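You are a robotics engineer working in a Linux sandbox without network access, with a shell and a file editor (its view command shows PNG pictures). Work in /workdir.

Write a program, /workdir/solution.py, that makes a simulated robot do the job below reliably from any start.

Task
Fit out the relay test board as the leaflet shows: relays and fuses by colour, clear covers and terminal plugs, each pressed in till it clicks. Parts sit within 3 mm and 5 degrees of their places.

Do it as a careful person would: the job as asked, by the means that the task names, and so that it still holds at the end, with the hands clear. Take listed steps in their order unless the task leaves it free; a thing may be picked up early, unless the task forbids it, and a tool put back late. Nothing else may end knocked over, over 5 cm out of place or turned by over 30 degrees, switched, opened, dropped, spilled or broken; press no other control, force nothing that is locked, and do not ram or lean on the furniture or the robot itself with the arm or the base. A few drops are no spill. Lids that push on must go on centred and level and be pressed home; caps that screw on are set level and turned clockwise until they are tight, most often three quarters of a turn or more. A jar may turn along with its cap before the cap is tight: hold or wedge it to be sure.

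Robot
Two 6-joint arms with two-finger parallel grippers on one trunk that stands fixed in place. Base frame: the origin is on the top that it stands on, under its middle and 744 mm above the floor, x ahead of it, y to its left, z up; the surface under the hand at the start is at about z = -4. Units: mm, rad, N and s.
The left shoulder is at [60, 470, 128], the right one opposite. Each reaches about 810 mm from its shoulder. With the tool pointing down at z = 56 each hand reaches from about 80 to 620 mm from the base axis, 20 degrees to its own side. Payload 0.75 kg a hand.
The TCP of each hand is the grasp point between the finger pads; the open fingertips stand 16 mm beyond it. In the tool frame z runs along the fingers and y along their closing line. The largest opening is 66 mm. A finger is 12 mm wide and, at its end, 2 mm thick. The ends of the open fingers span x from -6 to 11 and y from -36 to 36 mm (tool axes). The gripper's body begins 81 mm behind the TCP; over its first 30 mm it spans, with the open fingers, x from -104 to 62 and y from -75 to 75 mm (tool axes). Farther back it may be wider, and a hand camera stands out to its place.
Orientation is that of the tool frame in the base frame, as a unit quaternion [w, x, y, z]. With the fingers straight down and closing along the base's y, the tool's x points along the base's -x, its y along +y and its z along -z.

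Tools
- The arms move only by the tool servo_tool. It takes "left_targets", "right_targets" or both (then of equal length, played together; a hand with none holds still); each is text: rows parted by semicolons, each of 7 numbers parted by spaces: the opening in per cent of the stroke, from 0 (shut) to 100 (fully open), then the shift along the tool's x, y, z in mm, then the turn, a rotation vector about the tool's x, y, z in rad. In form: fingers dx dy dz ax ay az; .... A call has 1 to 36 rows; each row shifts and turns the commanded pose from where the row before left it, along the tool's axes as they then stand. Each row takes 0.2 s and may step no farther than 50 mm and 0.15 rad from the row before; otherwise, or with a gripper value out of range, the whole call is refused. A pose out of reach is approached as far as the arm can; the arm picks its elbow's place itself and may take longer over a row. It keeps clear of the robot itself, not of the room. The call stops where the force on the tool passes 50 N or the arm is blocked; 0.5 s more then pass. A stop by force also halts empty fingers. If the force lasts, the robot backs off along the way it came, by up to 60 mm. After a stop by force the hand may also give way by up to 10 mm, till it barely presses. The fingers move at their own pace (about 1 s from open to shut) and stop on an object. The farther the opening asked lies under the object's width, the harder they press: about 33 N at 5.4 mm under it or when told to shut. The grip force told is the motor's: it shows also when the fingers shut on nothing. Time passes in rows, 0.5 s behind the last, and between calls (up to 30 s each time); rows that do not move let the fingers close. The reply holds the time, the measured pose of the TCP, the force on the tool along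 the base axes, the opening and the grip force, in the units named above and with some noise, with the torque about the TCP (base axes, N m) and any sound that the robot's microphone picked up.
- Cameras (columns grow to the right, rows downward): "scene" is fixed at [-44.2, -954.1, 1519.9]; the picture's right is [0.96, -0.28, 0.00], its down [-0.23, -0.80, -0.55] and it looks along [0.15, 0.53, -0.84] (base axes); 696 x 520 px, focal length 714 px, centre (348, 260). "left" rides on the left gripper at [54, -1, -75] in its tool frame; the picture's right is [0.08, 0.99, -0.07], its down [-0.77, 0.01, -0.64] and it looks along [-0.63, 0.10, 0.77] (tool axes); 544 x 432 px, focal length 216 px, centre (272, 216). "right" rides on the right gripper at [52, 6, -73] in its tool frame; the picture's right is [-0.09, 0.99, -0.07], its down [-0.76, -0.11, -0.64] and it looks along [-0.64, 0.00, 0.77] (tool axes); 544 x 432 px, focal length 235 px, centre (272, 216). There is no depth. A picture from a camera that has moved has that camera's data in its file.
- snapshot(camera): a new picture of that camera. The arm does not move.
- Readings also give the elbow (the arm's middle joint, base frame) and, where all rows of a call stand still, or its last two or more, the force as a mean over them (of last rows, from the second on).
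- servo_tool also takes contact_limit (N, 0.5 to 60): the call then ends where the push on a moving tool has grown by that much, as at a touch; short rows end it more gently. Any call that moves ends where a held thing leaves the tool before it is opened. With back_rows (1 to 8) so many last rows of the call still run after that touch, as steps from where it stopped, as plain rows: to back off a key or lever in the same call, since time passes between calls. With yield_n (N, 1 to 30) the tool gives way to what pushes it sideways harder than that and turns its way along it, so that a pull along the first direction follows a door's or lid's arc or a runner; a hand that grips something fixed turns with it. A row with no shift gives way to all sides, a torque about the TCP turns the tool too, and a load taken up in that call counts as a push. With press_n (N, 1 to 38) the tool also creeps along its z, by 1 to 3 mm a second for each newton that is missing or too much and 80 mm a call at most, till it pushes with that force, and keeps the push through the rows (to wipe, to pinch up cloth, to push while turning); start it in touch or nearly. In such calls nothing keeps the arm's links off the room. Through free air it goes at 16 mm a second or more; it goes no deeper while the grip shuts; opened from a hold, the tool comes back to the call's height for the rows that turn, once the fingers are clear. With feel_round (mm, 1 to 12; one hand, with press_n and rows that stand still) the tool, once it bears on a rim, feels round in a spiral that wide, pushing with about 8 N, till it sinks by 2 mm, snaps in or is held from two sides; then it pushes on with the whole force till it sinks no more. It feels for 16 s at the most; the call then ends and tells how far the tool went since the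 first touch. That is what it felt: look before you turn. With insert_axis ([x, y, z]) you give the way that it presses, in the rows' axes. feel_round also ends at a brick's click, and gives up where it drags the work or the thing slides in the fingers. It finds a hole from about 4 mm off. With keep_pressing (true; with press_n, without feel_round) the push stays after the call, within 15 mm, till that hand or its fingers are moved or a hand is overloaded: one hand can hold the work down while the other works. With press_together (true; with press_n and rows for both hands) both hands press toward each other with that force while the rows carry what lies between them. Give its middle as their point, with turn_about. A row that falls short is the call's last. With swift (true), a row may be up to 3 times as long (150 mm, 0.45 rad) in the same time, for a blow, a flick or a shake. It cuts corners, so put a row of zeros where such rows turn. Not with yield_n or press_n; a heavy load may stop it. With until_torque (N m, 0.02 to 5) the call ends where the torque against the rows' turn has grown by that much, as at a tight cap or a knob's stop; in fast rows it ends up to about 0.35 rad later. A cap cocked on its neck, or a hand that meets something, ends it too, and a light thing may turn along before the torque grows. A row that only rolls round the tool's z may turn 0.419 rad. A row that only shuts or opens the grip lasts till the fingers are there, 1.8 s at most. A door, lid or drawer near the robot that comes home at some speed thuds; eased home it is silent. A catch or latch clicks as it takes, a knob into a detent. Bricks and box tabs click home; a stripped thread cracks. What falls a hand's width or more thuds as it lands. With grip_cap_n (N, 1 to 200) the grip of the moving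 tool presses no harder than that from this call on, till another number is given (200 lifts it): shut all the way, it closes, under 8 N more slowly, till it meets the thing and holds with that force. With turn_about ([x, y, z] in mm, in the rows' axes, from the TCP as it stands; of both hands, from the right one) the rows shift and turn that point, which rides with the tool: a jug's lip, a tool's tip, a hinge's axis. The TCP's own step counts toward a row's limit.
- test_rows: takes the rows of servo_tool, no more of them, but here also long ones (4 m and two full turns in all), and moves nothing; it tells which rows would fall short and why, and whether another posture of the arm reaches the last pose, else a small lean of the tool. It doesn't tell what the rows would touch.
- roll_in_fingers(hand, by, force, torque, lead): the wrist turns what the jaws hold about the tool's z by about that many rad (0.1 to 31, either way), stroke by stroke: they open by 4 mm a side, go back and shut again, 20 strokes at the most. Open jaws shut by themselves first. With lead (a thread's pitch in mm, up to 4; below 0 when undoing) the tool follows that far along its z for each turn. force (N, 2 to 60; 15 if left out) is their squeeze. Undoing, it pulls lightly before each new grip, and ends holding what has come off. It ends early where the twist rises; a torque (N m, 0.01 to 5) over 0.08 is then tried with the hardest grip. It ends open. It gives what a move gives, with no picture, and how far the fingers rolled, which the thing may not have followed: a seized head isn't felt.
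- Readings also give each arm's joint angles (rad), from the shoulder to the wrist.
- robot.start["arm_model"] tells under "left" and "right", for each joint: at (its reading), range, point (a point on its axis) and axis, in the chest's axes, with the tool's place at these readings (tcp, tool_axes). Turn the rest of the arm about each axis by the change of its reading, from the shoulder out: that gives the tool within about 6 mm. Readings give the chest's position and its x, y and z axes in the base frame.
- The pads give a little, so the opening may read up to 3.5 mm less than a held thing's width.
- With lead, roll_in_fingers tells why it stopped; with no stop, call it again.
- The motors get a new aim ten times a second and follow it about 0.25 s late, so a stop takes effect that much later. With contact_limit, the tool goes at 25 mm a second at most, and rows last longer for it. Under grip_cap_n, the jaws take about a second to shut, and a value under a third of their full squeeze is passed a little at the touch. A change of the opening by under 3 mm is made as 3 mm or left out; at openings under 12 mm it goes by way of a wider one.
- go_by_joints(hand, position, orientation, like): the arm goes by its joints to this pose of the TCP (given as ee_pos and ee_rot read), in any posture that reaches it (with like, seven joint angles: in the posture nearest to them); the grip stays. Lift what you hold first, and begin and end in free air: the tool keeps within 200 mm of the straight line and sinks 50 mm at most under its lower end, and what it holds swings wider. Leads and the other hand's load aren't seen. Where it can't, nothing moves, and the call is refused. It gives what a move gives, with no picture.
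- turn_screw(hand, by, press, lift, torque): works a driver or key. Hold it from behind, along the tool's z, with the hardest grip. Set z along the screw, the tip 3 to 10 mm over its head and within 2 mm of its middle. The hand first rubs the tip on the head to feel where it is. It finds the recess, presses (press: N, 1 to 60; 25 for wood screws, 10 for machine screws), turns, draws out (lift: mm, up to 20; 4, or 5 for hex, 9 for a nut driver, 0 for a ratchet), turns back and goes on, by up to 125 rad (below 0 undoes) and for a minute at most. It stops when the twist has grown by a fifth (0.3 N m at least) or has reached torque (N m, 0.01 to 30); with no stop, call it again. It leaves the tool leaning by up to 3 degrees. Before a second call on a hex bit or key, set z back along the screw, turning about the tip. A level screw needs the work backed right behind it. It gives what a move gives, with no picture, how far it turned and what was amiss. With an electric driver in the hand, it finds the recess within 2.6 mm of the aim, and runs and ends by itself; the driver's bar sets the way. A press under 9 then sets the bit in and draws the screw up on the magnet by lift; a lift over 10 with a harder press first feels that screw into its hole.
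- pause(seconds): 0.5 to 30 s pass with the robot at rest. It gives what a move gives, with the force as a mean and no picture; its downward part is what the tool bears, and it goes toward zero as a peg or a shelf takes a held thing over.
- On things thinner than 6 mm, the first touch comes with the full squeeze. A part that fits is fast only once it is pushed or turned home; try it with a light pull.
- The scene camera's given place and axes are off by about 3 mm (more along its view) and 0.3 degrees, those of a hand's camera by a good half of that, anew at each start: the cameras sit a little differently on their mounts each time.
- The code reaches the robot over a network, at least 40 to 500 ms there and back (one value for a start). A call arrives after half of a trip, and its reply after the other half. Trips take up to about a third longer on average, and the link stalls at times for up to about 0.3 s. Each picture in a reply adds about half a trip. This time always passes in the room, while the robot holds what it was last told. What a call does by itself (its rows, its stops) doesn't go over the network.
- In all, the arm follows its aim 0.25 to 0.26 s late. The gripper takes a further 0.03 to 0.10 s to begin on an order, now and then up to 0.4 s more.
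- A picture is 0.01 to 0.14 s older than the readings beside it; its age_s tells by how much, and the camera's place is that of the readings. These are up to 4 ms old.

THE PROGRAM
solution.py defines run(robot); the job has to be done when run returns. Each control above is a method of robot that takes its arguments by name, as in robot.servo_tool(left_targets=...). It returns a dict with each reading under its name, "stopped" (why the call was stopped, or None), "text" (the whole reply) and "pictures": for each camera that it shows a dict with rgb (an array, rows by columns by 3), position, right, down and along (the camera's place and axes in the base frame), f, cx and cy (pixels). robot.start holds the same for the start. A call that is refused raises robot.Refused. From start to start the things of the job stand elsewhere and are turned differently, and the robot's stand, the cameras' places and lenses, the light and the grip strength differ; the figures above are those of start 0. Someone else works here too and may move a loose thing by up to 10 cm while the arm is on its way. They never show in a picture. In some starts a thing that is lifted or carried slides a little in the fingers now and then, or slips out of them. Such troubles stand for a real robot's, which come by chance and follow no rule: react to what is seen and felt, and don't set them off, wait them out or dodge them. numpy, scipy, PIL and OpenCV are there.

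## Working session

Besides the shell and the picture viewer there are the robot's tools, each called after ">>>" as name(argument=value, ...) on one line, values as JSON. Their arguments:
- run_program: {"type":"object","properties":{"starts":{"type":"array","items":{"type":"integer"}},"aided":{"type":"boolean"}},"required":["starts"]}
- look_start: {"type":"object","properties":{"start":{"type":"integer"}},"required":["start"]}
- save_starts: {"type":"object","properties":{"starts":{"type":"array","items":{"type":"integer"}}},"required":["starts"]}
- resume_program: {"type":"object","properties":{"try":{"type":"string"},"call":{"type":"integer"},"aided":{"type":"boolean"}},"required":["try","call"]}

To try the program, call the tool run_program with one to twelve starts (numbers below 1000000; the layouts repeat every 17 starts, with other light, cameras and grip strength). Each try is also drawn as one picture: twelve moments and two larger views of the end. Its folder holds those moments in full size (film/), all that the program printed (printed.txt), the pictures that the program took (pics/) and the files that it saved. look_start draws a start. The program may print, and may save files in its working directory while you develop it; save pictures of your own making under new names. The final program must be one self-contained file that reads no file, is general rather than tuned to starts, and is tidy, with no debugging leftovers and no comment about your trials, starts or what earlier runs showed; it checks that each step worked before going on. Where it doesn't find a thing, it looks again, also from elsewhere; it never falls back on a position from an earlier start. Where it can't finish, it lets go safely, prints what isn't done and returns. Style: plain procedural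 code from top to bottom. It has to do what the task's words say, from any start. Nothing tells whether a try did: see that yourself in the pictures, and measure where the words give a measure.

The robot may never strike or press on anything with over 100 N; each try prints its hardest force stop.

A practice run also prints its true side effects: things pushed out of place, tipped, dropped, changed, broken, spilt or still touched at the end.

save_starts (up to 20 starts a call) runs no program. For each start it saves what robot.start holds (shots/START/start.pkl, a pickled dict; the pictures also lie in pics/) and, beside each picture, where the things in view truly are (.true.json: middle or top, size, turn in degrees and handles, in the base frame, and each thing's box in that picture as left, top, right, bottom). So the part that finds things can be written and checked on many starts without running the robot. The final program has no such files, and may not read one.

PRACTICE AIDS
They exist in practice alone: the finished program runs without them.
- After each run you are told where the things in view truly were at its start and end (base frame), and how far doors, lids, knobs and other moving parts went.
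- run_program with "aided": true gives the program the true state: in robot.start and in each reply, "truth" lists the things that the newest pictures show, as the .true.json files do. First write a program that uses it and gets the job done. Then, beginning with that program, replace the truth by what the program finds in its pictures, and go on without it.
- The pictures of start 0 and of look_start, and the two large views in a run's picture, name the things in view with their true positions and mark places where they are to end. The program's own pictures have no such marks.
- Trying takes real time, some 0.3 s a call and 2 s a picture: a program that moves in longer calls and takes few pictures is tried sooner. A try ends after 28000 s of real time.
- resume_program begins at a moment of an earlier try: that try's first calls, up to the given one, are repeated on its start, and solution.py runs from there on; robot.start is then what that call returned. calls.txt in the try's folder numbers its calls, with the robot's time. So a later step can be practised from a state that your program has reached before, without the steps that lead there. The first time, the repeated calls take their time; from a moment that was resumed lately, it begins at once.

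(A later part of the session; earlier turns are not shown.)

```bash
cd /workdir && cat src/a_geometry.py src/b_shapes.py src/c_arm.py
```

```text
"""Fits out the relay test board: relays, covers, fuses and terminal plugs."""
import re
from functools import lru_cache
from itertools import product

import cv2
import numpy as np
from scipy.optimize import least_squares
from scipy.spatial import ConvexHull
from scipy.spatial.transform import Rotation


# ---------------------------------------------------------------- poses (4 x 4, mm)

def unit(v):
    return v / np.maximum(np.linalg.norm(v, axis=-1, keepdims=True), 1e-9)


def rotation(vector):
    return cv2.Rodrigues(np.asarray(vector, float))[0]


def turn_of(matrix):
    return Rotation.from_matrix(matrix[:3, :3]).as_rotvec()


def frame(place=(0, 0, 0), axes=None):
    pose = np.eye(4)
    pose[:3, 3] = place
    if axes is not None:
        pose[:3, :3] = axes[:3, :3]
    return pose


def about(axis, degrees):
    return frame(axes=rotation(np.eye(3)["xyz".index(axis)] * np.radians(degrees)))


def up(height):
    return frame((0, 0, height))


def inverse(pose):
    return frame(-pose[:3, :3].T @ pose[:3, 3], pose[:3, :3].T)


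def carry(pose, points):
    return np.asarray(points, float) @ pose[:3, :3].T + pose[:3, 3]


def nudged(pose, step):
    """The pose shifted by step[:3] and turned about its own origin by step[3:]."""
    return frame(pose[:3, 3] + step[:3], rotation(step[3:]) @ pose[:3, :3])


def gap(pose, goal):
    """The step that nudges pose into goal."""
    return np.r_[goal[:3, 3] - pose[:3, 3], turn_of(goal[:3, :3] @ pose[:3, :3].T)]


def heading(pose):
    return np.degrees(np.arctan2(pose[1, 0], pose[0, 0]))


def tilt(pose):
    return np.degrees(np.arccos(np.clip(pose[2, 2], -1, 1)))


def wrapped(degrees, period=360):
    return (degrees + period / 2) % period - period / 2


def spread(shift, degrees, axes=np.eye(3)):
    """How firmly a pose is known (its inverse covariance), from its standard deviations along these axes."""
    both = np.kron(np.eye(2), axes[:3, :3])
    return both / np.r_[np.ones(3) * shift, np.radians(np.ones(3) * degrees)] ** 2 @ both.T


# ---------------------------------------------------------------- shapes
# A shape is a list of convex faces (corners, paint). Its x points to the board's back,
# its y to the left and its z up. All shapes share one size factor, which is measured.

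PAINT = {
    "black": (0.2, 0.2, 0.21), "slot": (0.07, 0.07, 0.07), "iron": (0.43, 0.45, 0.47),
    "metal": (0.8, 0.8, 0.82), "white": (1.0, 1.0, 0.97), "cream": (1.0, 0.98, 0.92),
    "copper": (0.58, 0.35, 0.21), "blue": (0.19, 0.33, 0.72), "yellow": (0.74, 0.62, 0.18),
    "red": (0.8, 0.25, 0.2), "green": (0.29, 0.65, 0.39), "laminate": (0.14, 0.48, 0.28),
    "clear": (0.8, 0.72, 0.5), "finger": (0.15, 0.15, 0.15)}
PAINTS = list(PAINT)
CHANNELS = 54.4 * np.array([1.5, 0.5, -0.5, -1.5])


def prism(outline, z0, z1, paint):
    """An upright prism over an anticlockwise outline: its sides, then its top and bottom."""
    low, high = [np.c_[outline, np.full(len(outline), z)] for z in (z0, z1)]
    sides = [(np.array([low[i - 1], low[i], high[i], high[i - 1]]), paint) for i in range(len(low))]
    return sides + [(high, paint), (low[::-1], paint)]


def loft(one, other, paint):
    """The solid between two outlines in space."""
    middle = np.vstack([one, other]).mean(0)
    faces = [one, other]
    for i in range(len(one)):
        faces += [np.array([one[i - 1], one[i], other[i]]), np.array([one[i - 1], other[i], other[i - 1]])]
    return [(f if np.cross(f[1] - f[0], f[2] - f[0]) @ (f[0] - middle) > 0 else f[::-1], paint) for f in faces]


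def oblong(x0, x1, half, y=0):
    return np.array([(x0, y - half), (x1, y - half), (x1, y + half), (x0, y + half)], float)


def circle(x, y, radius, corners=20):
    angle = np.arange(corners) * 2 * np.pi / corners
    return np.c_[x + radius * np.cos(angle), y + radius * np.sin(angle)]


def box(x0, x1, half, z0, z1, paint, y=0):
    return prism(oblong(x0, x1, half, y), z0, z1, paint)


def top_mark(outline, z, paint):
    return [(np.c_[outline, np.full(len(outline), z + 0.05)], paint)]


def front_mark(x, half, z0, z1, paint, y=0):
    corners = [(y + half, z0), (y - half, z0), (y - half, z1), (y + half, z1)]
    return [(np.c_[np.full(4, x - 0.05), corners], paint)]


def label_faces(kind, y, colour):
    """The colour label on the front of a relay socket or a fuse holder."""
    x, z0, z1 = (17.48, 1.56, 8.72) if kind == "relay" else (-11.76, 2.65, 9.94)
    return front_mark(x, 10.31, z0, z1, colour, y)


def board_faces():
    faces = box(-69.4, 69.4, 116.7, -16.1, -3.6, "metal") + top_mark(oblong(-65.14, 65.14, 112.53), -0.05, "laminate")
    for x, y in oblong(-60.11, 60.11, 107.43):
        faces += top_mark(circle(x, y, 2.52, 10), 0.6, "metal")
    for y in CHANNELS:
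        faces += box(17.48, 59.75, 18.16, 0, 11.15, "black", y) + box(-11.76, 0.35, 16.61, 0, 13.47, "black", y)
        faces += top_mark(oblong(-7.85, -3.34, 13.31, y), 13.47, "slot")
        faces += box(-48.45, -47.47, 13.51, 0, 10.76, "green", y) + box(-35.58, -33.12, 13.43, 0, 16.26, "green", y)
        for side, x in ((1, 26.71), (-1, 42.78)):
            faces += top_mark(oblong(x, x + 4.04, 11.26, y), 11.15, "slot")
            faces += box(-47.47, -35.58, 0.49, 0, 10.76, "green", y + side * 13.02)
            stroke = oblong(-3.4, 3.4, 0.92) @ [[1, 0.73 * side], [0, 1]]
            faces += top_mark(stroke + (-57.96, y + 2.86), 0.05, "white")
    return faces


def relay_faces(colour):
    faces = box(-17.04, 17.04, 14, 6.5, 12.29, "black") + front_mark(-17.04, 10.36, 8.62, 11.02, "metal")
    for z0, z1 in ((12.29, 13.64), (35.46, 37.03)):
        faces += prism(circle(-3.92, 0, 12.14), z0, z1, "cream")
    for z0, z1, paint in ((13.64, 17.3, "copper"), (17.3, 31.49, colour), (31.49, 35.46, "copper")):
        faces += prism(circle(-3.92, 0, 11.05), z0, z1, paint)[:-2]
    faces += box(-7.6, 10.52, 7.87, 37.03, 39.2, "iron") + box(9.15, 10.52, 8.64, 12.29, 37.03, "black")
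    faces += box(11.83, 13, 9.94, 12.29, 36.67, "black")
    for y in (-7.74, 0, 7.74):
        faces += box(13.16, 14.06, 2.05, 12.29, 39.83, "copper", y)
    return faces


def cover_faces(colour):
    return box(-19.5, 19.5, 16.5, 0, 39.3, colour)


def fuse_faces(colour):
    faces = box(-3.96, 3.96, 13.93, 12.19, 29.4, colour) + box(-4.6, 4.6, 14.07, 29.4, 31.86, colour)
    for side in (-1, 1):
        digit = front_mark(-3.96, 1.97, 19.52, 23.35, "white", 2.39 * side)
        faces += digit + [(corners * (-1, -1, 1), paint) for corners, paint in digit]
        faces += top_mark(oblong(-0.97, 0.97, 1.37, 11.38 * side), 32.06, "metal")
        faces += box(-0.6, 0.6, 4.15, 0.74, 12.19, "metal", 8.06 * side)
    return faces


def plug_faces(colour):
    faces = box(-8.1, 8.1, 11.53, 8.44, 26.09, colour) + box(-1.5, 7.41, 10.58, 1.32, 8.44, colour)
    for y in (-7.7, 0, 7.7):
        faces += top_mark(circle(0.82, y, 2.94, 12), 26.09, "black") + top_mark(circle(0.82, y, 1.81, 12), 26.14, "metal")
        faces += front_mark(-8.1, 2.47, 11.79, 17.34, "black", y)
    return faces


def blade_faces(width):
    """The fingers' tapering ends, in the tool's frame."""
    tip = np.array([(7.7, 0, 15.9), (-2.1, 0, 15.9), (-2.1, 1.7, 15.9), (7.7, 1.7, 15.9)])
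    root = np.array([(15.2, 4.5, -34), (-20.3, 5.05, -34), (-20.3, 24, -34), (17.5, 24, -34)])
    ends = np.array([tip, root]) + (0, width / 2, 0)
    return loft(*ends, "finger") + loft(*ends * (1, -1, 1), "finger")


def knuckle_faces(width):
    outline = np.array([(16, -33), (25, -42), (27.5, -52), (23, -80), (-19, -80), (-25, -56), (-17.7, -33)])
    ends = np.array([np.insert(outline, 1, y + width / 2, 1) for y in (4.3, 24)])
    return loft(*ends, "finger") + loft(*ends * (1, -1, 1), "finger")


def mesh(faces, size=1.0):
    """The arrays that drawing and fitting need: corners, planes, colours and edges."""
    corners = np.vstack([face for face, _ in faces]) * size
    counts = np.array([len(face) for face, _ in faces])
    first = np.cumsum(counts) - counts
    normals = unit(np.cross(corners[first + 1] - corners[first], corners[first + 2] - corners[first]))
    following = np.arange(len(corners)) + 1
    following[first + counts - 1] = first
    return {"corners": corners, "first": first, "counts": counts, "normals": normals, "size": size,
            "following": following, "owner": np.repeat(np.arange(len(faces)), counts),
            "paint": np.array([PAINTS.index(paint) for _, paint in faces])}


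# ---------------------------------------------------------------- the arms
# "joints" are the readings. The true angles differ from them by "error", which is measured
# on the board. "aim" is where the command would bring the joints, sagging, if they had no
# friction; with it, each trails its aim by its "play".

JOINTS = [0, 1, 3, 4, 5, 6]
PLAY = np.array([[2.1, 1, 4, 2, 3.3, 2.5], [0, 14.5, 5, 0, 0, 0]]) / 1000
SAG = np.array([0, -25, -15, -24, -20, 0]) / 1000
STIFFNESS = np.array([300, 230, 330, 130, 130, 100]) * 1000.0
STROKE = 66.0
TIP = np.array([2.8, 0, 16])
DOWN = frame(axes=np.diag([-1.0, 1.0, -1.0]))


def forward(arm, angles):
    """The tool's pose at these joint angles, its Jacobian and the joints' places."""
    chain, axes, points = np.eye(4), [], []
    for axis, point, angle in zip(arm["axes"], arm["points"], angles - arm["zero"]):
        axes.append(chain[:3, :3] @ axis)
        points.append(carry(chain, point))
        turn = rotation(axis * angle)
        chain = chain @ frame(point - turn @ point, turn)
    pose = chain @ arm["tool"]
    return pose, np.vstack([np.cross(axes, pose[:3, 3] - points).T, np.transpose(axes)]), points


def levers(arm, joints):
    return forward(arm, joints)[1][2] / 500


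def play(arm, joints):
    return PLAY[0] + PLAY[1] * np.abs(levers(arm, joints))


def command_for(arm, aim):
    return forward(arm, aim - SAG * levers(arm, aim))[0]


def bend(arm, joints, error):
    """How far the true angles lie from the readings: an offset, and a flex that grows with the lever."""
    return error[:6] + error[6:] * levers(arm, joints)


def true_pose(arm, joints, error):
    return forward(arm, joints + bend(arm, joints, error))[0]


def posture(arm, goal, margin=0.08):
    """The joint readings at which the tool truly stands at the goal, or None if it can't."""
    angles = arm["zero"].copy()
    now, then = [pose[:3, 3] - 200 * pose[:3, 2] - arm["points"][1] for pose in (arm["tool"], goal)]
    if np.linalg.norm(then) > 615:
        return None
    angles[0] += arm["axes"][0, 2] * np.arctan2(now[0] * then[1] - now[1] * then[0], now[:2] @ then[:2])
    pose, jacobian, _ = forward(arm, angles)
    angles[5] += gap(pose, goal)[3:] @ jacobian[3:, 5]
    for _ in range(16):
        pose, jacobian, _ = forward(arm, angles)
        step = np.linalg.lstsq(jacobian, gap(pose, goal), rcond=None)[0]
        angles += step / max(1, np.abs(step).max() / 0.5)
        if np.abs(step).max() < 1e-3:
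            joints = wrapped(angles - bend(arm, angles, arm["error"]), 2 * np.pi)
            room = np.r_[joints - arm["range"][:, 0], arm["range"][:, 1] - joints, joints[[2, 4]] - 0.3]
            return joints if room.min() > margin else None
    return None


def take_readings(arm, reply):
    side = arm["side"]
    arm["joints"] = np.array(reply[side + "_joint angles"])[JOINTS]
    arm["pose"] = true_pose(arm, arm["joints"], arm["error"])
    arm["width"] = reply[side + "_width"]
    arm["force"] = np.array(reply[side + "_wrist_force"])


def arm_of(robot, side):
    model = robot.start["arm_model"][side]
    chest = np.array(robot.start["chest position"])
    arm = {"robot": robot, "side": side, "sign": 1 if side == "left" else -1,
           "zero": np.array(model["at"])[JOINTS], "range": np.array(model["range"])[JOINTS],
           "axes": unit(np.array(model["axis"])[JOINTS]), "points": np.array(model["point"])[JOINTS] + chest,
           "tool": frame(model["tcp"] + chest, Rotation.from_matrix(np.transpose(model["tool_axes"])).as_matrix()),
           "opening": STROKE, "error": np.zeros(12), "doubt": 1.0, "clicked": False, "sounds": [], "sightings": []}
    take_readings(arm, robot.start)
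    arm["aim"] = arm["joints"]
    return arm


def rows_for(arm, aims):
    commands = [command_for(arm, aim) for aim in [arm["aim"], *aims]]
    steps = [inverse(before) @ after for before, after in zip(commands, commands[1:])]
    rows = [np.r_[100 * arm["opening"] / STROKE, step[:3, 3], turn_of(step)] for step in steps]
    return {arm["side"] + "_targets": "; ".join(" ".join("%.6f" % value for value in row) for row in rows)}


def send(arm, aims, free=False):
    """Commands these aims, one row each; false if the arm didn't get through them.

    After a move through free air, the readings correct the idea of where the aim lies.
    """
    for first in range(0, len(aims), 36):
        expected = arm["joints"]
        for aim in aims[first:first + 36]:
            expected = np.clip(expected, aim - play(arm, aim), aim + play(arm, aim))
        try:
            reply = arm["robot"].servo_tool(**rows_for(arm, aims[first:first + 36]))
        except arm["robot"].Refused as refusal:
            debug("REFUSED", refusal)
            return False
        take_readings(arm, reply)
        for sound in re.findall("snap|click|pop", " ".join(re.findall("heard.*", reply["text"]))):
            arm["clicked"] = sound != "pop"
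            arm["sounds"].append(1 if arm["clicked"] else -1)
        if reply["stopped"] or "out of reach" in reply["text"]:
            arm["aim"], arm["doubt"] = arm["joints"], 1.0
            return False
        arm["aim"] = aim
        if free:
            arm["aim"] = aim + arm["doubt"] * (arm["joints"] - expected)
            arm["doubt"] = max(arm["doubt"] / (1 + arm["doubt"]), 0.25)
    return True


def clears_body(arm, pose):
    """Asks the robot whether the arm can come down to this pose without meeting the robot itself."""
    aims = [posture(arm, up(height) @ pose, 0.01) for height in (30, -5)]
    if any(aim is None for aim in aims):
        return False
    rows = rows_for(arm, list(np.linspace(arm["aim"], aims[0], 5)[1:]) + aims[1:])
    return not re.search(r"fall short: row [\d, ]*5", arm["robot"].test_rows(**rows)["text"])


def in_rows(arm, aims):
    """The aims, with others put between them where a step is too long for one row."""
    rows = [arm["aim"]]
    for aim in aims:
        step = gap(forward(arm, rows[-1])[0], forward(arm, aim)[0])
        count = int(max(np.linalg.norm(step[:3]) / 42, np.linalg.norm(step[3:]) / 0.13)) + 1
        rows += list(np.linspace(rows[-1], aim, count + 1)[1:])
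    return rows[1:]


def led(arm, path):
    """The aims that take the joints along a path of readings: each leads its joint by the play."""
    aims, before = [], arm["joints"]
    lead = np.clip((arm["aim"] - before) / play(arm, before), -1, 1)
    for joints in path:
        moves = np.abs(joints - before) > 0.0009
        lead = np.where(moves, np.sign(joints - before), lead)
        aims = aims or [before + 0.8 * lead * play(arm, before)]
        before = np.where(moves, joints, before)
        aims.append(before + lead * play(arm, before))
    return in_rows(arm, aims)


def straight(arm, goal, stride):
    """The joint readings along a straight line to the goal, as far as they are within reach."""
    step = gap(arm["pose"], goal)
    count = int(max(np.linalg.norm(step[:3]) / stride, np.linalg.norm(step[3:]) / 0.08)) + 1
    path = [posture(arm, nudged(arm["pose"], step * (i + 1) / count), 0.01) for i in range(count)]
    return [joints for joints in path if joints is not None and np.abs(joints - arm["joints"]).max() < 2] or [arm["joints"]]


def swing(arm, start, goal):
    """The joint readings from one posture to another, in steps that fit into rows."""
    poses = [forward(arm, start + (goal - start) * i / 8)[0] for i in range(9)]
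    steps = np.array([gap(a, b) for a, b in zip(poses, poses[1:])]).reshape(8, 2, 3)
    count = int(8 * np.max(np.linalg.norm(steps, axis=2) / (28, 0.1))) + 1
    return [start + (goal - start) * part for part in np.r_[0.3 / count, (np.arange(count) + 0.7) / count, 1]]


def glide(arm, goal, stride=12.0, free=True):
    return send(arm, led(arm, straight(arm, goal, stride)), free)


def grip(arm, opening):
    arm["opening"] = float(np.clip(opening, 0, STROKE))
    return send(arm, [arm["aim"]] * 2)


def press(arm, goal, newtons):
    """Aims at the goal, and so much beyond it that the fingertips push straight down with this force."""
    aim = led(arm, straight(arm, goal, 50))[-1]
    push = np.array([0, 0, -newtons])
    aim = aim + forward(arm, aim)[1].T @ np.r_[push, np.cross(goal[:3, :3] @ TIP, push)] / STIFFNESS
    return send(arm, in_rows(arm, list(np.linspace(arm["aim"], aim, 6)[1:]) + [aim]))


def relax(arm):
    return send(arm, in_rows(arm, np.linspace(arm["aim"], arm["joints"], 4)[1:]))


def bear_down(arm, home, most):
    """Presses towards a pose, harder step by step, till it clicks, the fingers slide past it or the force is reached.

    Gives the last force.
    """
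    newtons, force = 9, 0
    while not arm["clicked"] and newtons < most + 14 and press(arm, home, newtons):
        debug("press", round(newtons), arm["force"], gap(home, arm["pose"])[:3], arm["clicked"], arm["width"])
        force = arm["force"][2]
        if force > most or arm["pose"][2, 3] < home[2, 3] - 3:
            break
        newtons += min(7, most + 3 - force)
    relax(arm)
    return force


def wiggle(arm, radius):
    """Circles the fingertips by the wrist, so that a part resting on a rim finds its way in."""
    aims = []
    for step in range(1, 17):
        lean = np.array([0, 0, 0, np.cos(step * np.pi / 4), np.sin(step * np.pi / 4), 0])
        aims.append(arm["aim"] + lean * (PLAY[0] + radius / 225 * min(step / 8, 1)))
    return send(arm, aims + [arm["aim"]])
```

```bash
cd /workdir && cat src/h_work.py
```

```text
# ---------------------------------------------------------------- taking a part

def nearer_arm(job, point):
    return job["arms"]["left" if point[1] > 0 else "right"]


def inspect(job, part):
    """Looks closely at a part from its front, and in doubt from a second side; gives the part as it lies now, if it is there."""
    point, facts = middle_of(part), KINDS[part["kind"]]
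    arm, facing = nearer_arm(job, point), heading(part["pose"]) if tilt(part["pose"]) < 45 else 0
    views = [look_at(job, arm, point, 175, facing + np.array((0, facts["period"], 35, -35, 180)), -16)]
    fresh = None if part["astray"] else identify(job, views, point, part["kind"], part["colour"], False, expected=True)
    if part["astray"] or fresh and fresh["score"] < facts["sure"] + 0.12:
        views.append(look_at(job, arm, point, 175, facing + np.array((120, -120, 80, -80)), -16))
        other = identify(job, views, point, part["kind"], part["colour"], True, expected=True)
        debug("second", fresh and fresh["score"], other and (other["score"], tilt(other["pose"])))
        if not fresh or other and other["score"] > fresh["score"] + 0.08:
            fresh = other
    forget(job, part)
    debug("inspect", part["astray"], fresh and (fresh["colour"], fresh["quality"], fresh["score"], heading(fresh["pose"]), tilt(fresh["pose"])), TRUTH(part["pose"]))
    if fresh:
        fresh.update(tried=part["tried"], rank=part["rank"], inspected=True)
        job["parts"].append(fresh)
        clear_ground(job, fresh)
    note_parts(job, spot_parts(job, views[0], point, 110))
    return fresh


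def parts_for(job, seat):
    return [part for part in job["parts"] if part["kind"] == seat["kind"]
            and (part["colour"] == seat["colour"] or part["kind"] == "relay" and "inspected" not in part)]


def look_for(job, kind, places):
    """Looks at one place after another till a part of this kind is found that wasn't known."""
    for number, place in enumerate(places):
        point = np.r_[place[:2], job["floor"] + 20]
        view = look_at(job, nearer_arm(job, point), point, 230, ((0, 40, -40), (90, -90))[number % 2])
        sighted = spot_parts(job, view, point, 170, [kind], astray=True)
        debug("look_for", point, [(middle_of(part).round(), part["quality"], part["score"], tilt(part["pose"])) for part in sighted])
        for part in sorted(sighted, key=score_of, reverse=True)[:2]:
            if all(apart(part, other) > 20 for other in job["parts"]) and inspect(job, part):
                return


def look_around(job, kind, place):
    job["last seen"][kind] = place
    look_for(job, kind, [place, place])


def look_everywhere(job, kind):
    places = [np.array(place) for place in product((90, 230, 400), (-390, -200, 0, 200, 390))]
    look_for(job, kind, sorted(places, key=lambda place: np.linalg.norm(place - job["last seen"][kind][:2])))


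def holding(arm):
    return arm["opening"] == 0 and arm["width"] > 3


def see_near(view, part, inspected):
    """Finds the part from just above it, starting from the pose in which it was inspected."""
    view = window(view, middle_of(part), 55)
    lean = 3 if part["astray"] or part.get("seated") else 0.8
    firmness = spread((4, 4, 2.5), (lean, lean, 8))
    rough = max((track(view, part["shape"], swivelled(part, about("z", yaw)), 15, firmness) for yaw in (0, -15, 15)), key=quality_of)
    prior = nudged(inspected, gap(inspected, rough["pose"]) * (1, 1, 0, 0, 0, 1))
    return dict(fit(view, part["shape"], prior, firmness, start=rough["pose"], reaches=(3, 2)), score=rough["score"])


def note_grip(arm, part, hold):
    """Notes how the part sits in the fingers, which have centred and squared it."""
    held = inverse(arm["pose"]) @ part["pose"] @ centre_of(part)
    squared = gap(held, inverse(hold) @ centre_of(part)) * (0, 1, 0, 1, 0, part["kind"] != "relay")
    part["held"] = part["gripped"] = nudged(held, squared) @ inverse(centre_of(part))
    part["clarity"], part["bias"] = 0.45, np.zeros(3)


def credence(arm, before, after):
    """How believable a slide from one pose to another is: things mostly slide straight up or down in the fingers."""
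    tip = carry(arm["pose"], TIP)
    step = np.r_[carry(after @ inverse(before), tip) - tip, gap(before, after)[3:]]
    return np.exp(-0.04 * step @ spread((3, 3, 8), 10) @ step)


def see_held(view, arm, part, others=(), hints=()):
    """Measures how the part sits in the fingers: much as it was gripped, unless it has clearly slid."""
    view, shape = window(view, carry(arm["pose"], TIP), 55), part["shape"]
    firm, loose = [spread((shift, 0.5, shift), (1, pitch, 4 if part["kind"] == "relay" else 1.5), arm["pose"])
                   for shift, pitch in ((1.1, 1), (6, 10))]
    gripped, before = arm["pose"] @ part["gripped"], arm["pose"] @ part["held"]
    found = max((fit(view, shape, gripped, firm, others, pose, (4, 2)) for pose in (gripped, before)), key=quality_of)
    guesses = [before]
    if found["quality"] < 0.88 * part["clarity"]:
        guesses = [arm["pose"] @ frame(TIP + (x, 0, z)) @ about("y", pitch) @ frame(-TIP) @ part["held"]
                   for x, z, pitch in product((0, -4, 4), (0, -4, 4, -8, 8), (0, -12, 12))]
    fits = [fit(view, shape, pose, loose, others, reaches=(7, 3, 2)) for pose in [*guesses, *hints]]
    slid = max((dict(one, score=one["quality"] * credence(arm, gripped, one["pose"])) for one in fits), key=score_of)
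    if slid["score"] > 1.2 * found["quality"]:
        debug("SLID", found["quality"], slid["quality"], gap(part["gripped"], inverse(arm["pose"]) @ slid["pose"]) * (1, 1, 1, 57, 57, 57))
        found, part["gripped"] = slid, inverse(arm["pose"]) @ slid["pose"]
    part["pose"], part["clarity"] = found["pose"], max(found["quality"], 0.95 * part["clarity"])
    part["held"] = inverse(arm["pose"]) @ part["pose"]


def take(job, part, move):
    """Grips the part and lifts it; false if it isn't in the fingers afterwards."""
    arm, (hold, width) = move["arm"], hold_of(part, move["grasp"])
    above = up(carry(part["pose"], part["shape"]["corners"])[:, 2].max() - carry(part["pose"] @ hold, TIP)[2] + 9)
    arm["opening"] = min(width + 22, STROKE)
    if not travel(job, arm, up(HEADROOM) @ part["pose"] @ hold):
        return False
    arm["opening"], inspected = move["take"], part["pose"]
    for _ in range(3):
        glide(arm, above @ part["pose"] @ hold, 8)
        found = see_near(look(arm), part, inspected)
        debug("near", found["quality"], found["score"], gap(part["pose"], found["pose"]) * (1, 1, 1, 57, 57, 57),
              gap(above @ found["pose"] @ hold, arm["pose"])[:3], TRUTH(found["pose"]))
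        if found["quality"] < 0.17 or found["score"] < 0.5:
            return False
        part["pose"] = found["pose"]
        if np.linalg.norm(gap(arm["pose"], above @ part["pose"] @ hold) * (1, 1, 0.3, 10, 10, 20)) < 3.5:
            break
    for attempt in range(4):
        glide(arm, part["pose"] @ hold, 6, free=False)
        miss = gap(part["pose"] @ hold, arm["pose"])[:3]
        debug("down", miss, arm["force"])
        if miss[2] > (6 if attempt == 3 else 10):
            return False
        if np.linalg.norm(miss * (1, 1, 0.7)) < 1.8:
            break
    grip(arm, 0)
    debug("grip", arm["width"], width)
    if not -6 < arm["width"] - width < 2.5:
        grip(arm, max(move["take"], arm["width"] + 6))
        return False
    forget(job, part)
    note_grip(arm, part, hold)
    glide(arm, up(HEADROOM) @ arm["pose"], 8)
    if holding(arm):
        see_held(look(arm), arm, part)
        debug("held", part["clarity"], gap(inverse(hold), part["held"]) * (1, 1, 1, 57, 57, 57), TRUTH(part["pose"]))
    return holding(arm)


def let_go(arm, opening):
    relax(arm)
    grip(arm, max(opening, arm["width"] + 6))
    glide(arm, up(HEADROOM) @ arm["pose"], 8)


def load_of(part):
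    """Points on a box round the held part, in the tool's frame, with room for the part to slide."""
    corners = part["shape"]["corners"]
    low, high = corners.min(0), corners.max(0)
    return carry(part["held"], outline_of(box(low[0] - 2, high[0] + 2, high[1] + 2, -8, high[2], "black"), 9))


def put_down(job, arm, part, rest, opening):
    """Stands or lays the part on a free spot; false if it was lost on the way."""
    goal = rest @ inverse(part["held"])
    if travel(job, arm, up(HEADROOM) @ goal, load_of(part)) and glide(arm, up(8) @ goal):
        glide(arm, up(-3) @ goal, 3, free=False)
    if not holding(arm):
        return False
    job["parts"].append(dict(part, pose=arm["pose"] @ part["held"], astray=True, seated=False))
    let_go(arm, opening)
    return True


# ---------------------------------------------------------------- fitting a part

def see_board(job, view, part):
    """Where the board shows in a view taken close to it."""
    others = fixtures(job)[1:] + [(part["shape"], part["pose"])] * (part["kind"] != "cover")
    found = fit(view, job["plate"], job["board"], spread(2, 0.7), others)
    debug("   board", found["quality"], found["support"], gap(job["board"], found["pose"]) * (1, 1, 1, 57, 57, 57))
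    return found["pose"] if found["quality"] > 0.3 else job["board"]


def gauge(job, arm, part, place, hints=()):
    """Looks at the held part over its seat; gives the seat's pose and the part's offset from it."""
    view = look(arm)
    board = see_board(job, view, dict(part, pose=arm["pose"] @ part["held"]))
    see_held(view, arm, part, [(job["plate"], board)], hints)
    seat = frame(part["bias"]) @ board @ place
    offset = gap(np.eye(4), inverse(seat) @ part["pose"])
    debug("gauge", offset * (1, 1, 1, 57, 57, 57), "q", part["clarity"], "held", gap(part["gripped"], part["held"]) * (1, 1, 1, 57, 57, 57),
          "F", arm["force"][2], TRUTH(part["pose"]))
    return seat, offset


def note_touch(arm, part, seat, height):
    """A part that is stuck on a rim, yet seems this much above it, shows how far the camera misjudges its distance.

    Gives the seat's pose as it appears with that bias.
    """
    sight, before = unit(gap(arm["pose"] @ arm["eye"], part["pose"])[:3]), part["bias"]
    if abs(height) < 3.5 and part["kind"] != "cover":
        part["bias"] = sight * np.clip((before[2] + 0.8 * height) / sight[2], -4, 4)
        debug("BIAS", part["bias"])
    return frame(part["bias"] - before) @ seat


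def lower_in(job, arm, part, place):
    """Guides the part's foot past each rim of its seat; gives the seat's pose, or None if it didn't go in."""
    seat, offset = gauge(job, arm, part, place)
    rims, stops = np.array(KINDS[part["kind"]]["rims"]) * job["size"], 0
    for rim in rims:
        drift, astray, patience = np.zeros(3), True, 1 if rim < 7.5 else 6
        for attempt in range(12):
            aside, lean = np.linalg.norm(offset[:2] * (1, 0.7)), np.linalg.norm(offset[3:])
            if arm["clicked"] or offset[2] < rim - (3 if attempt < 2 else 2.2) and lean < 0.1:
                break
            if rim == rims[-1] and attempt >= patience and offset[2] < rim + 0.5 - 0.7 * aside and aside < 1.6 and lean < 0.07:
                break
            if attempt % 4 == 3 and patience > 1 and not astray:
                seat = note_touch(arm, part, seat, offset[2] - rim)
            astray = aside > 3 or lean > 0.07 or attempt % 4 == 3
            goal = seat @ frame(-drift) @ up(rim + 3 if astray else max(rim - 5, 2))
            stops += not glide(arm, goal @ inverse(part["held"]), 4, astray)
            if not astray and offset[2] < rim + 1.5 and attempt and holding(arm):
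                wiggle(arm, 1 + 0.15 * attempt)
            if stops > 1 or not holding(arm):
                return None
            seat, offset = gauge(job, arm, part, place)
            drift[:2] = np.clip(drift[:2] + 0.3 * offset[:2], -1.5, 1.5)
        else:
            return None
    return seat


def press_in(job, arm, part, place):
    """Presses the held part into its seat, and harder once it is seen to stand inside.

    Gives the seat's pose if the part has clicked or is inside.
    """
    rim = KINDS[part["kind"]]["rims"][-1] * job["size"]
    for attempt in range(3):
        seat = lower_in(job, arm, part, place) if holding(arm) else None
        if seat is None:
            return None
        if attempt:
            wiggle(arm, 1 + attempt)
        for most in (27, 42):
            force = bear_down(arm, up(seat[2, 3] - part["pose"][2, 3]) @ arm["pose"], most)
            if arm["clicked"] or not holding(arm):
                return seat
            seat, offset = gauge(job, arm, part, place, [seat @ up(2)])
            centred = np.linalg.norm(offset[:2]) < max(3, 0.6 * (rim - offset[2])) and np.linalg.norm(offset[3:]) < 0.12
            if not (centred and -3 < offset[2] < (2.8 if force > 41 and attempt < 2 else 0.8 * rim + 0.7 * attempt)):
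                break
        else:
            return seat
        note_touch(arm, part, seat, offset[2] - rim)
        glide(arm, up(max(rim + 3 - offset[2], 0)) @ arm["pose"], 4)
    return None


def push_home(arm, part, seat):
    """Presses on the top of a part with the shut fingertips, for more force than the grip passes on."""
    x, z = np.array(KINDS[part["kind"]]["top"]) * part["shape"]["size"]
    edge = TIP - (np.clip(50 * arm["pose"][2, 0], -4.9, 4.9), 0, 0)
    home = frame(carry(seat, (x, 0, z)), arm["pose"]) @ frame(-edge)
    grip(arm, 0)
    for _ in range(3):
        glide(arm, up(11) @ home, 8)
        if np.linalg.norm(gap(home, arm["pose"])[:2]) < 1.3:
            break
    glide(arm, up(2) @ home, 3, free=False)
    bear_down(arm, home, 43)
    glide(arm, up(40) @ home, 8)


def insert(job, part, move):
    """Sets the part into its seat, presses it and lets go; false if it doesn't get that far."""
    arm, above = move["arm"], up(KINDS[part["kind"]]["rims"][0] * job["size"] + 6) @ job["board"] @ move["place"]
    arm["clicked"] = False
    if not travel(job, arm, up(HEADROOM) @ job["board"] @ move["place"] @ hold_of(part, move["grasp"])[0], load_of(part)):
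        return False
    glide(arm, above @ inverse(part["held"]), 8)
    seat = press_in(job, arm, part, move["place"])
    if seat is None:
        return False
    part["pose"] = frame(-part["bias"]) @ seat
    let_go(arm, move["leave"])
    if not arm["clicked"] and move["rest"] is None:
        push_home(arm, part, part["pose"])
    return True


def standing(job, view, seat):
    """The pose of a seat's part, if the view shows it standing squarely there."""
    board = see_board(job, view, dict(seat, pose=job["board"] @ seat["place"]))
    others = [thing for thing in fixtures(job, up(-0.5) @ board) if np.linalg.norm(gap(thing[1], board @ seat["place"])) > 1]
    found = fit(view, seat["shape"], board @ seat["place"], spread((0.7, 0.7, 2), 4), others, reaches=(5, 3))
    offset = gap(board @ seat["place"], found["pose"])
    debug("check", found["quality"], offset * (1, 1, 1, 57, 57, 57), TRUTH(found["pose"]))
    return board @ seat["place"] if found["quality"] > 0.26 and np.linalg.norm(offset[3:]) < 0.1 else None


def check_seat(job, arm, seat):
    grip(arm, STROKE)
    return standing(job, look(arm), seat)


def press_again(job, seat):
    """Presses once more on a fitted part; its seat is to be filled anew if it is gone."""
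    seat["done"], part = False, dict(seat, pose=job["board"] @ seat["place"])
    grasps = grasps_at(job, part, part["pose"])
    key = cheapest_usable(job, part, grasps, grasps, part["pose"])[1]
    if key and travel(job, job["arms"][key[0]], up(HEADROOM) @ part["pose"] @ hold_of(part, key[1])[0]):
        arm = job["arms"][key[0]]
        arm["clicked"], pose = False, check_seat(job, arm, seat)
        if pose is None:
            look_around(job, seat["kind"], middle_of(part))
            return
        push_home(arm, part, pose)
    seat["done"] = True


def secure(job, place):
    """If more parts are fitted than have clicked and not popped since, sees to those that look amiss or are near this place."""
    if unclicked(job) > job["unsecured"]:
        middle = job["board"][:3, 3]
        view = look_at(job, nearer_arm(job, middle), middle, 200, [heading(job["board"])], 5)
        fitted = [seat for seat in job["seats"] if seat["done"]]
        covered = [seat["channel"] for seat in fitted if seat["kind"] == "cover"]
        exposed = [seat for seat in fitted if seat["kind"] != "relay" or seat["channel"] not in covered]
        exposed.sort(key=lambda seat: (standing(job, view, seat) is not None, np.linalg.norm(gap(seat["place"], place)[:2])))
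        for seat in exposed[:5]:
            if unclicked(job) > job["unsecured"]:
                press_again(job, seat)
    job["unsecured"] = max(unclicked(job), 0)


def unclicked(job):
    return sum(seat["done"] for seat in job["seats"]) - sum(sum(arm["sounds"]) for arm in job["arms"].values())


def misfit(job, part, seat):
    """How unlikely a part is to click in a seat. Covers go in the order of their row, from one end or the other."""
    wanted = seat["channel"] if job["row"] > 0 else 5 - seat["channel"]
    return 10 * part["tried"].count(seat["name"]) + (abs(part["rank"] - wanted) if part["rank"] else 0.5)


def pair_up(job, empty):
    """The part and the seat to try next. A part that didn't click in one seat is tried in the others."""
    parts, seat = parts_for(job, empty[0]), empty[0]
    for part in parts:
        if part.get("seated") or 0 < len(part["tried"]) < 4:
            return part, min(empty, key=lambda seat: misfit(job, part, seat))
    if seat["kind"] == "cover":
        return min(parts, key=lambda part: misfit(job, part, seat)), seat
    there = grasps_at(job, parts[0], job["board"] @ seat["place"])
    return min(parts, key=lambda part: min(cheapest(grasps_at(job, part, part["pose"]), there)[0], 99)
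               + 200 * (part["colour"] != seat["colour"]) + 50 * len(part["tried"])
               - 100 * on_board(job, middle_of(part))), seat


def fit_part(job, part, seat):
    """Takes the part to its seat, or to a place on the way there, and notes what has become of it."""
    move = plan_move(job, part, seat)
    if move is None:
        part["tried"] = part["tried"] + [seat["name"]]
        return
    arm, origin = move["arm"], part["pose"]
    if take(job, part, move):
        if part["kind"] in ("relay", "cover") and not part["astray"] and not part.get("seated"):
            job["vacated"].append(origin[:3, 3])
        pops = arm["sounds"].count(-1)
        if move["place"] is not None and insert(job, part, move):
            stands, final = check_seat(job, arm, dict(seat, place=move["place"])) is not None, move["rest"] is None
            seat["done"] = final and arm["clicked"] and (stands or arm["sounds"].count(-1) == pops)
            order = (part["rank"] == seat["channel"]) - (part["rank"] == 5 - seat["channel"])
            job["row"] += order * (2 if seat["done"] else -1)
            if stands and not seat["done"]:
                job["parts"].append(dict(part, seated=True, tried=part["tried"] + [seat["name"]] * final))
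            if stands or seat["done"]:
                return
        elif holding(arm):
            glide(arm, up(45 * (move["place"] is not None)) @ arm["pose"], 8)
            if put_down(job, arm, part, spare_place(job, part, move, origin), move["take"]):
                return
    else:
        job["failed"].append(origin @ hold_of(part, move["grasp"])[0])
    where = arm["pose"][:3, 3]
    debug("LOST", where)
    glide(arm, up(45) @ arm["pose"], 8)
    forget(job, part)
    look_around(job, part["kind"], where)


def empty_seats(job, step):
    """The seats of a step that can be filled now, those farthest from the parts first."""
    bare = [seat["channel"] for seat in job["seats"] if seat["kind"] == "relay" and not seat["done"]]
    seats = [seat for seat in job["seats"] if (seat["kind"], seat["colour"]) == step and not seat["done"]
             and not (seat["kind"] == "cover" and seat["channel"] in bare)]
    side = sum(part["pose"][1, 3] for part in job["parts"] if part["kind"] == step[0])
    return sorted(seats, key=lambda seat: seat["place"][1, 3] * side)


def fill_one(job, empty):
    """Makes one attempt at one of these seats; false if no part can be found for them."""
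    if not parts_for(job, empty[0]):
        look_everywhere(job, empty[0]["kind"])
    if not parts_for(job, empty[0]):
        return False
    known, seat = pair_up(job, empty)
    debug("=== fill", seat["name"], known["tried"])
    part = known if known.get("seated") else inspect(job, known)
    if part is None and len(parts_for(job, seat)) < len(empty):
        look_around(job, known["kind"], middle_of(known))
    elif part and part["colour"] == seat["colour"]:
        fit_part(job, part, seat)
        secure(job, seat["place"])
    return True
```

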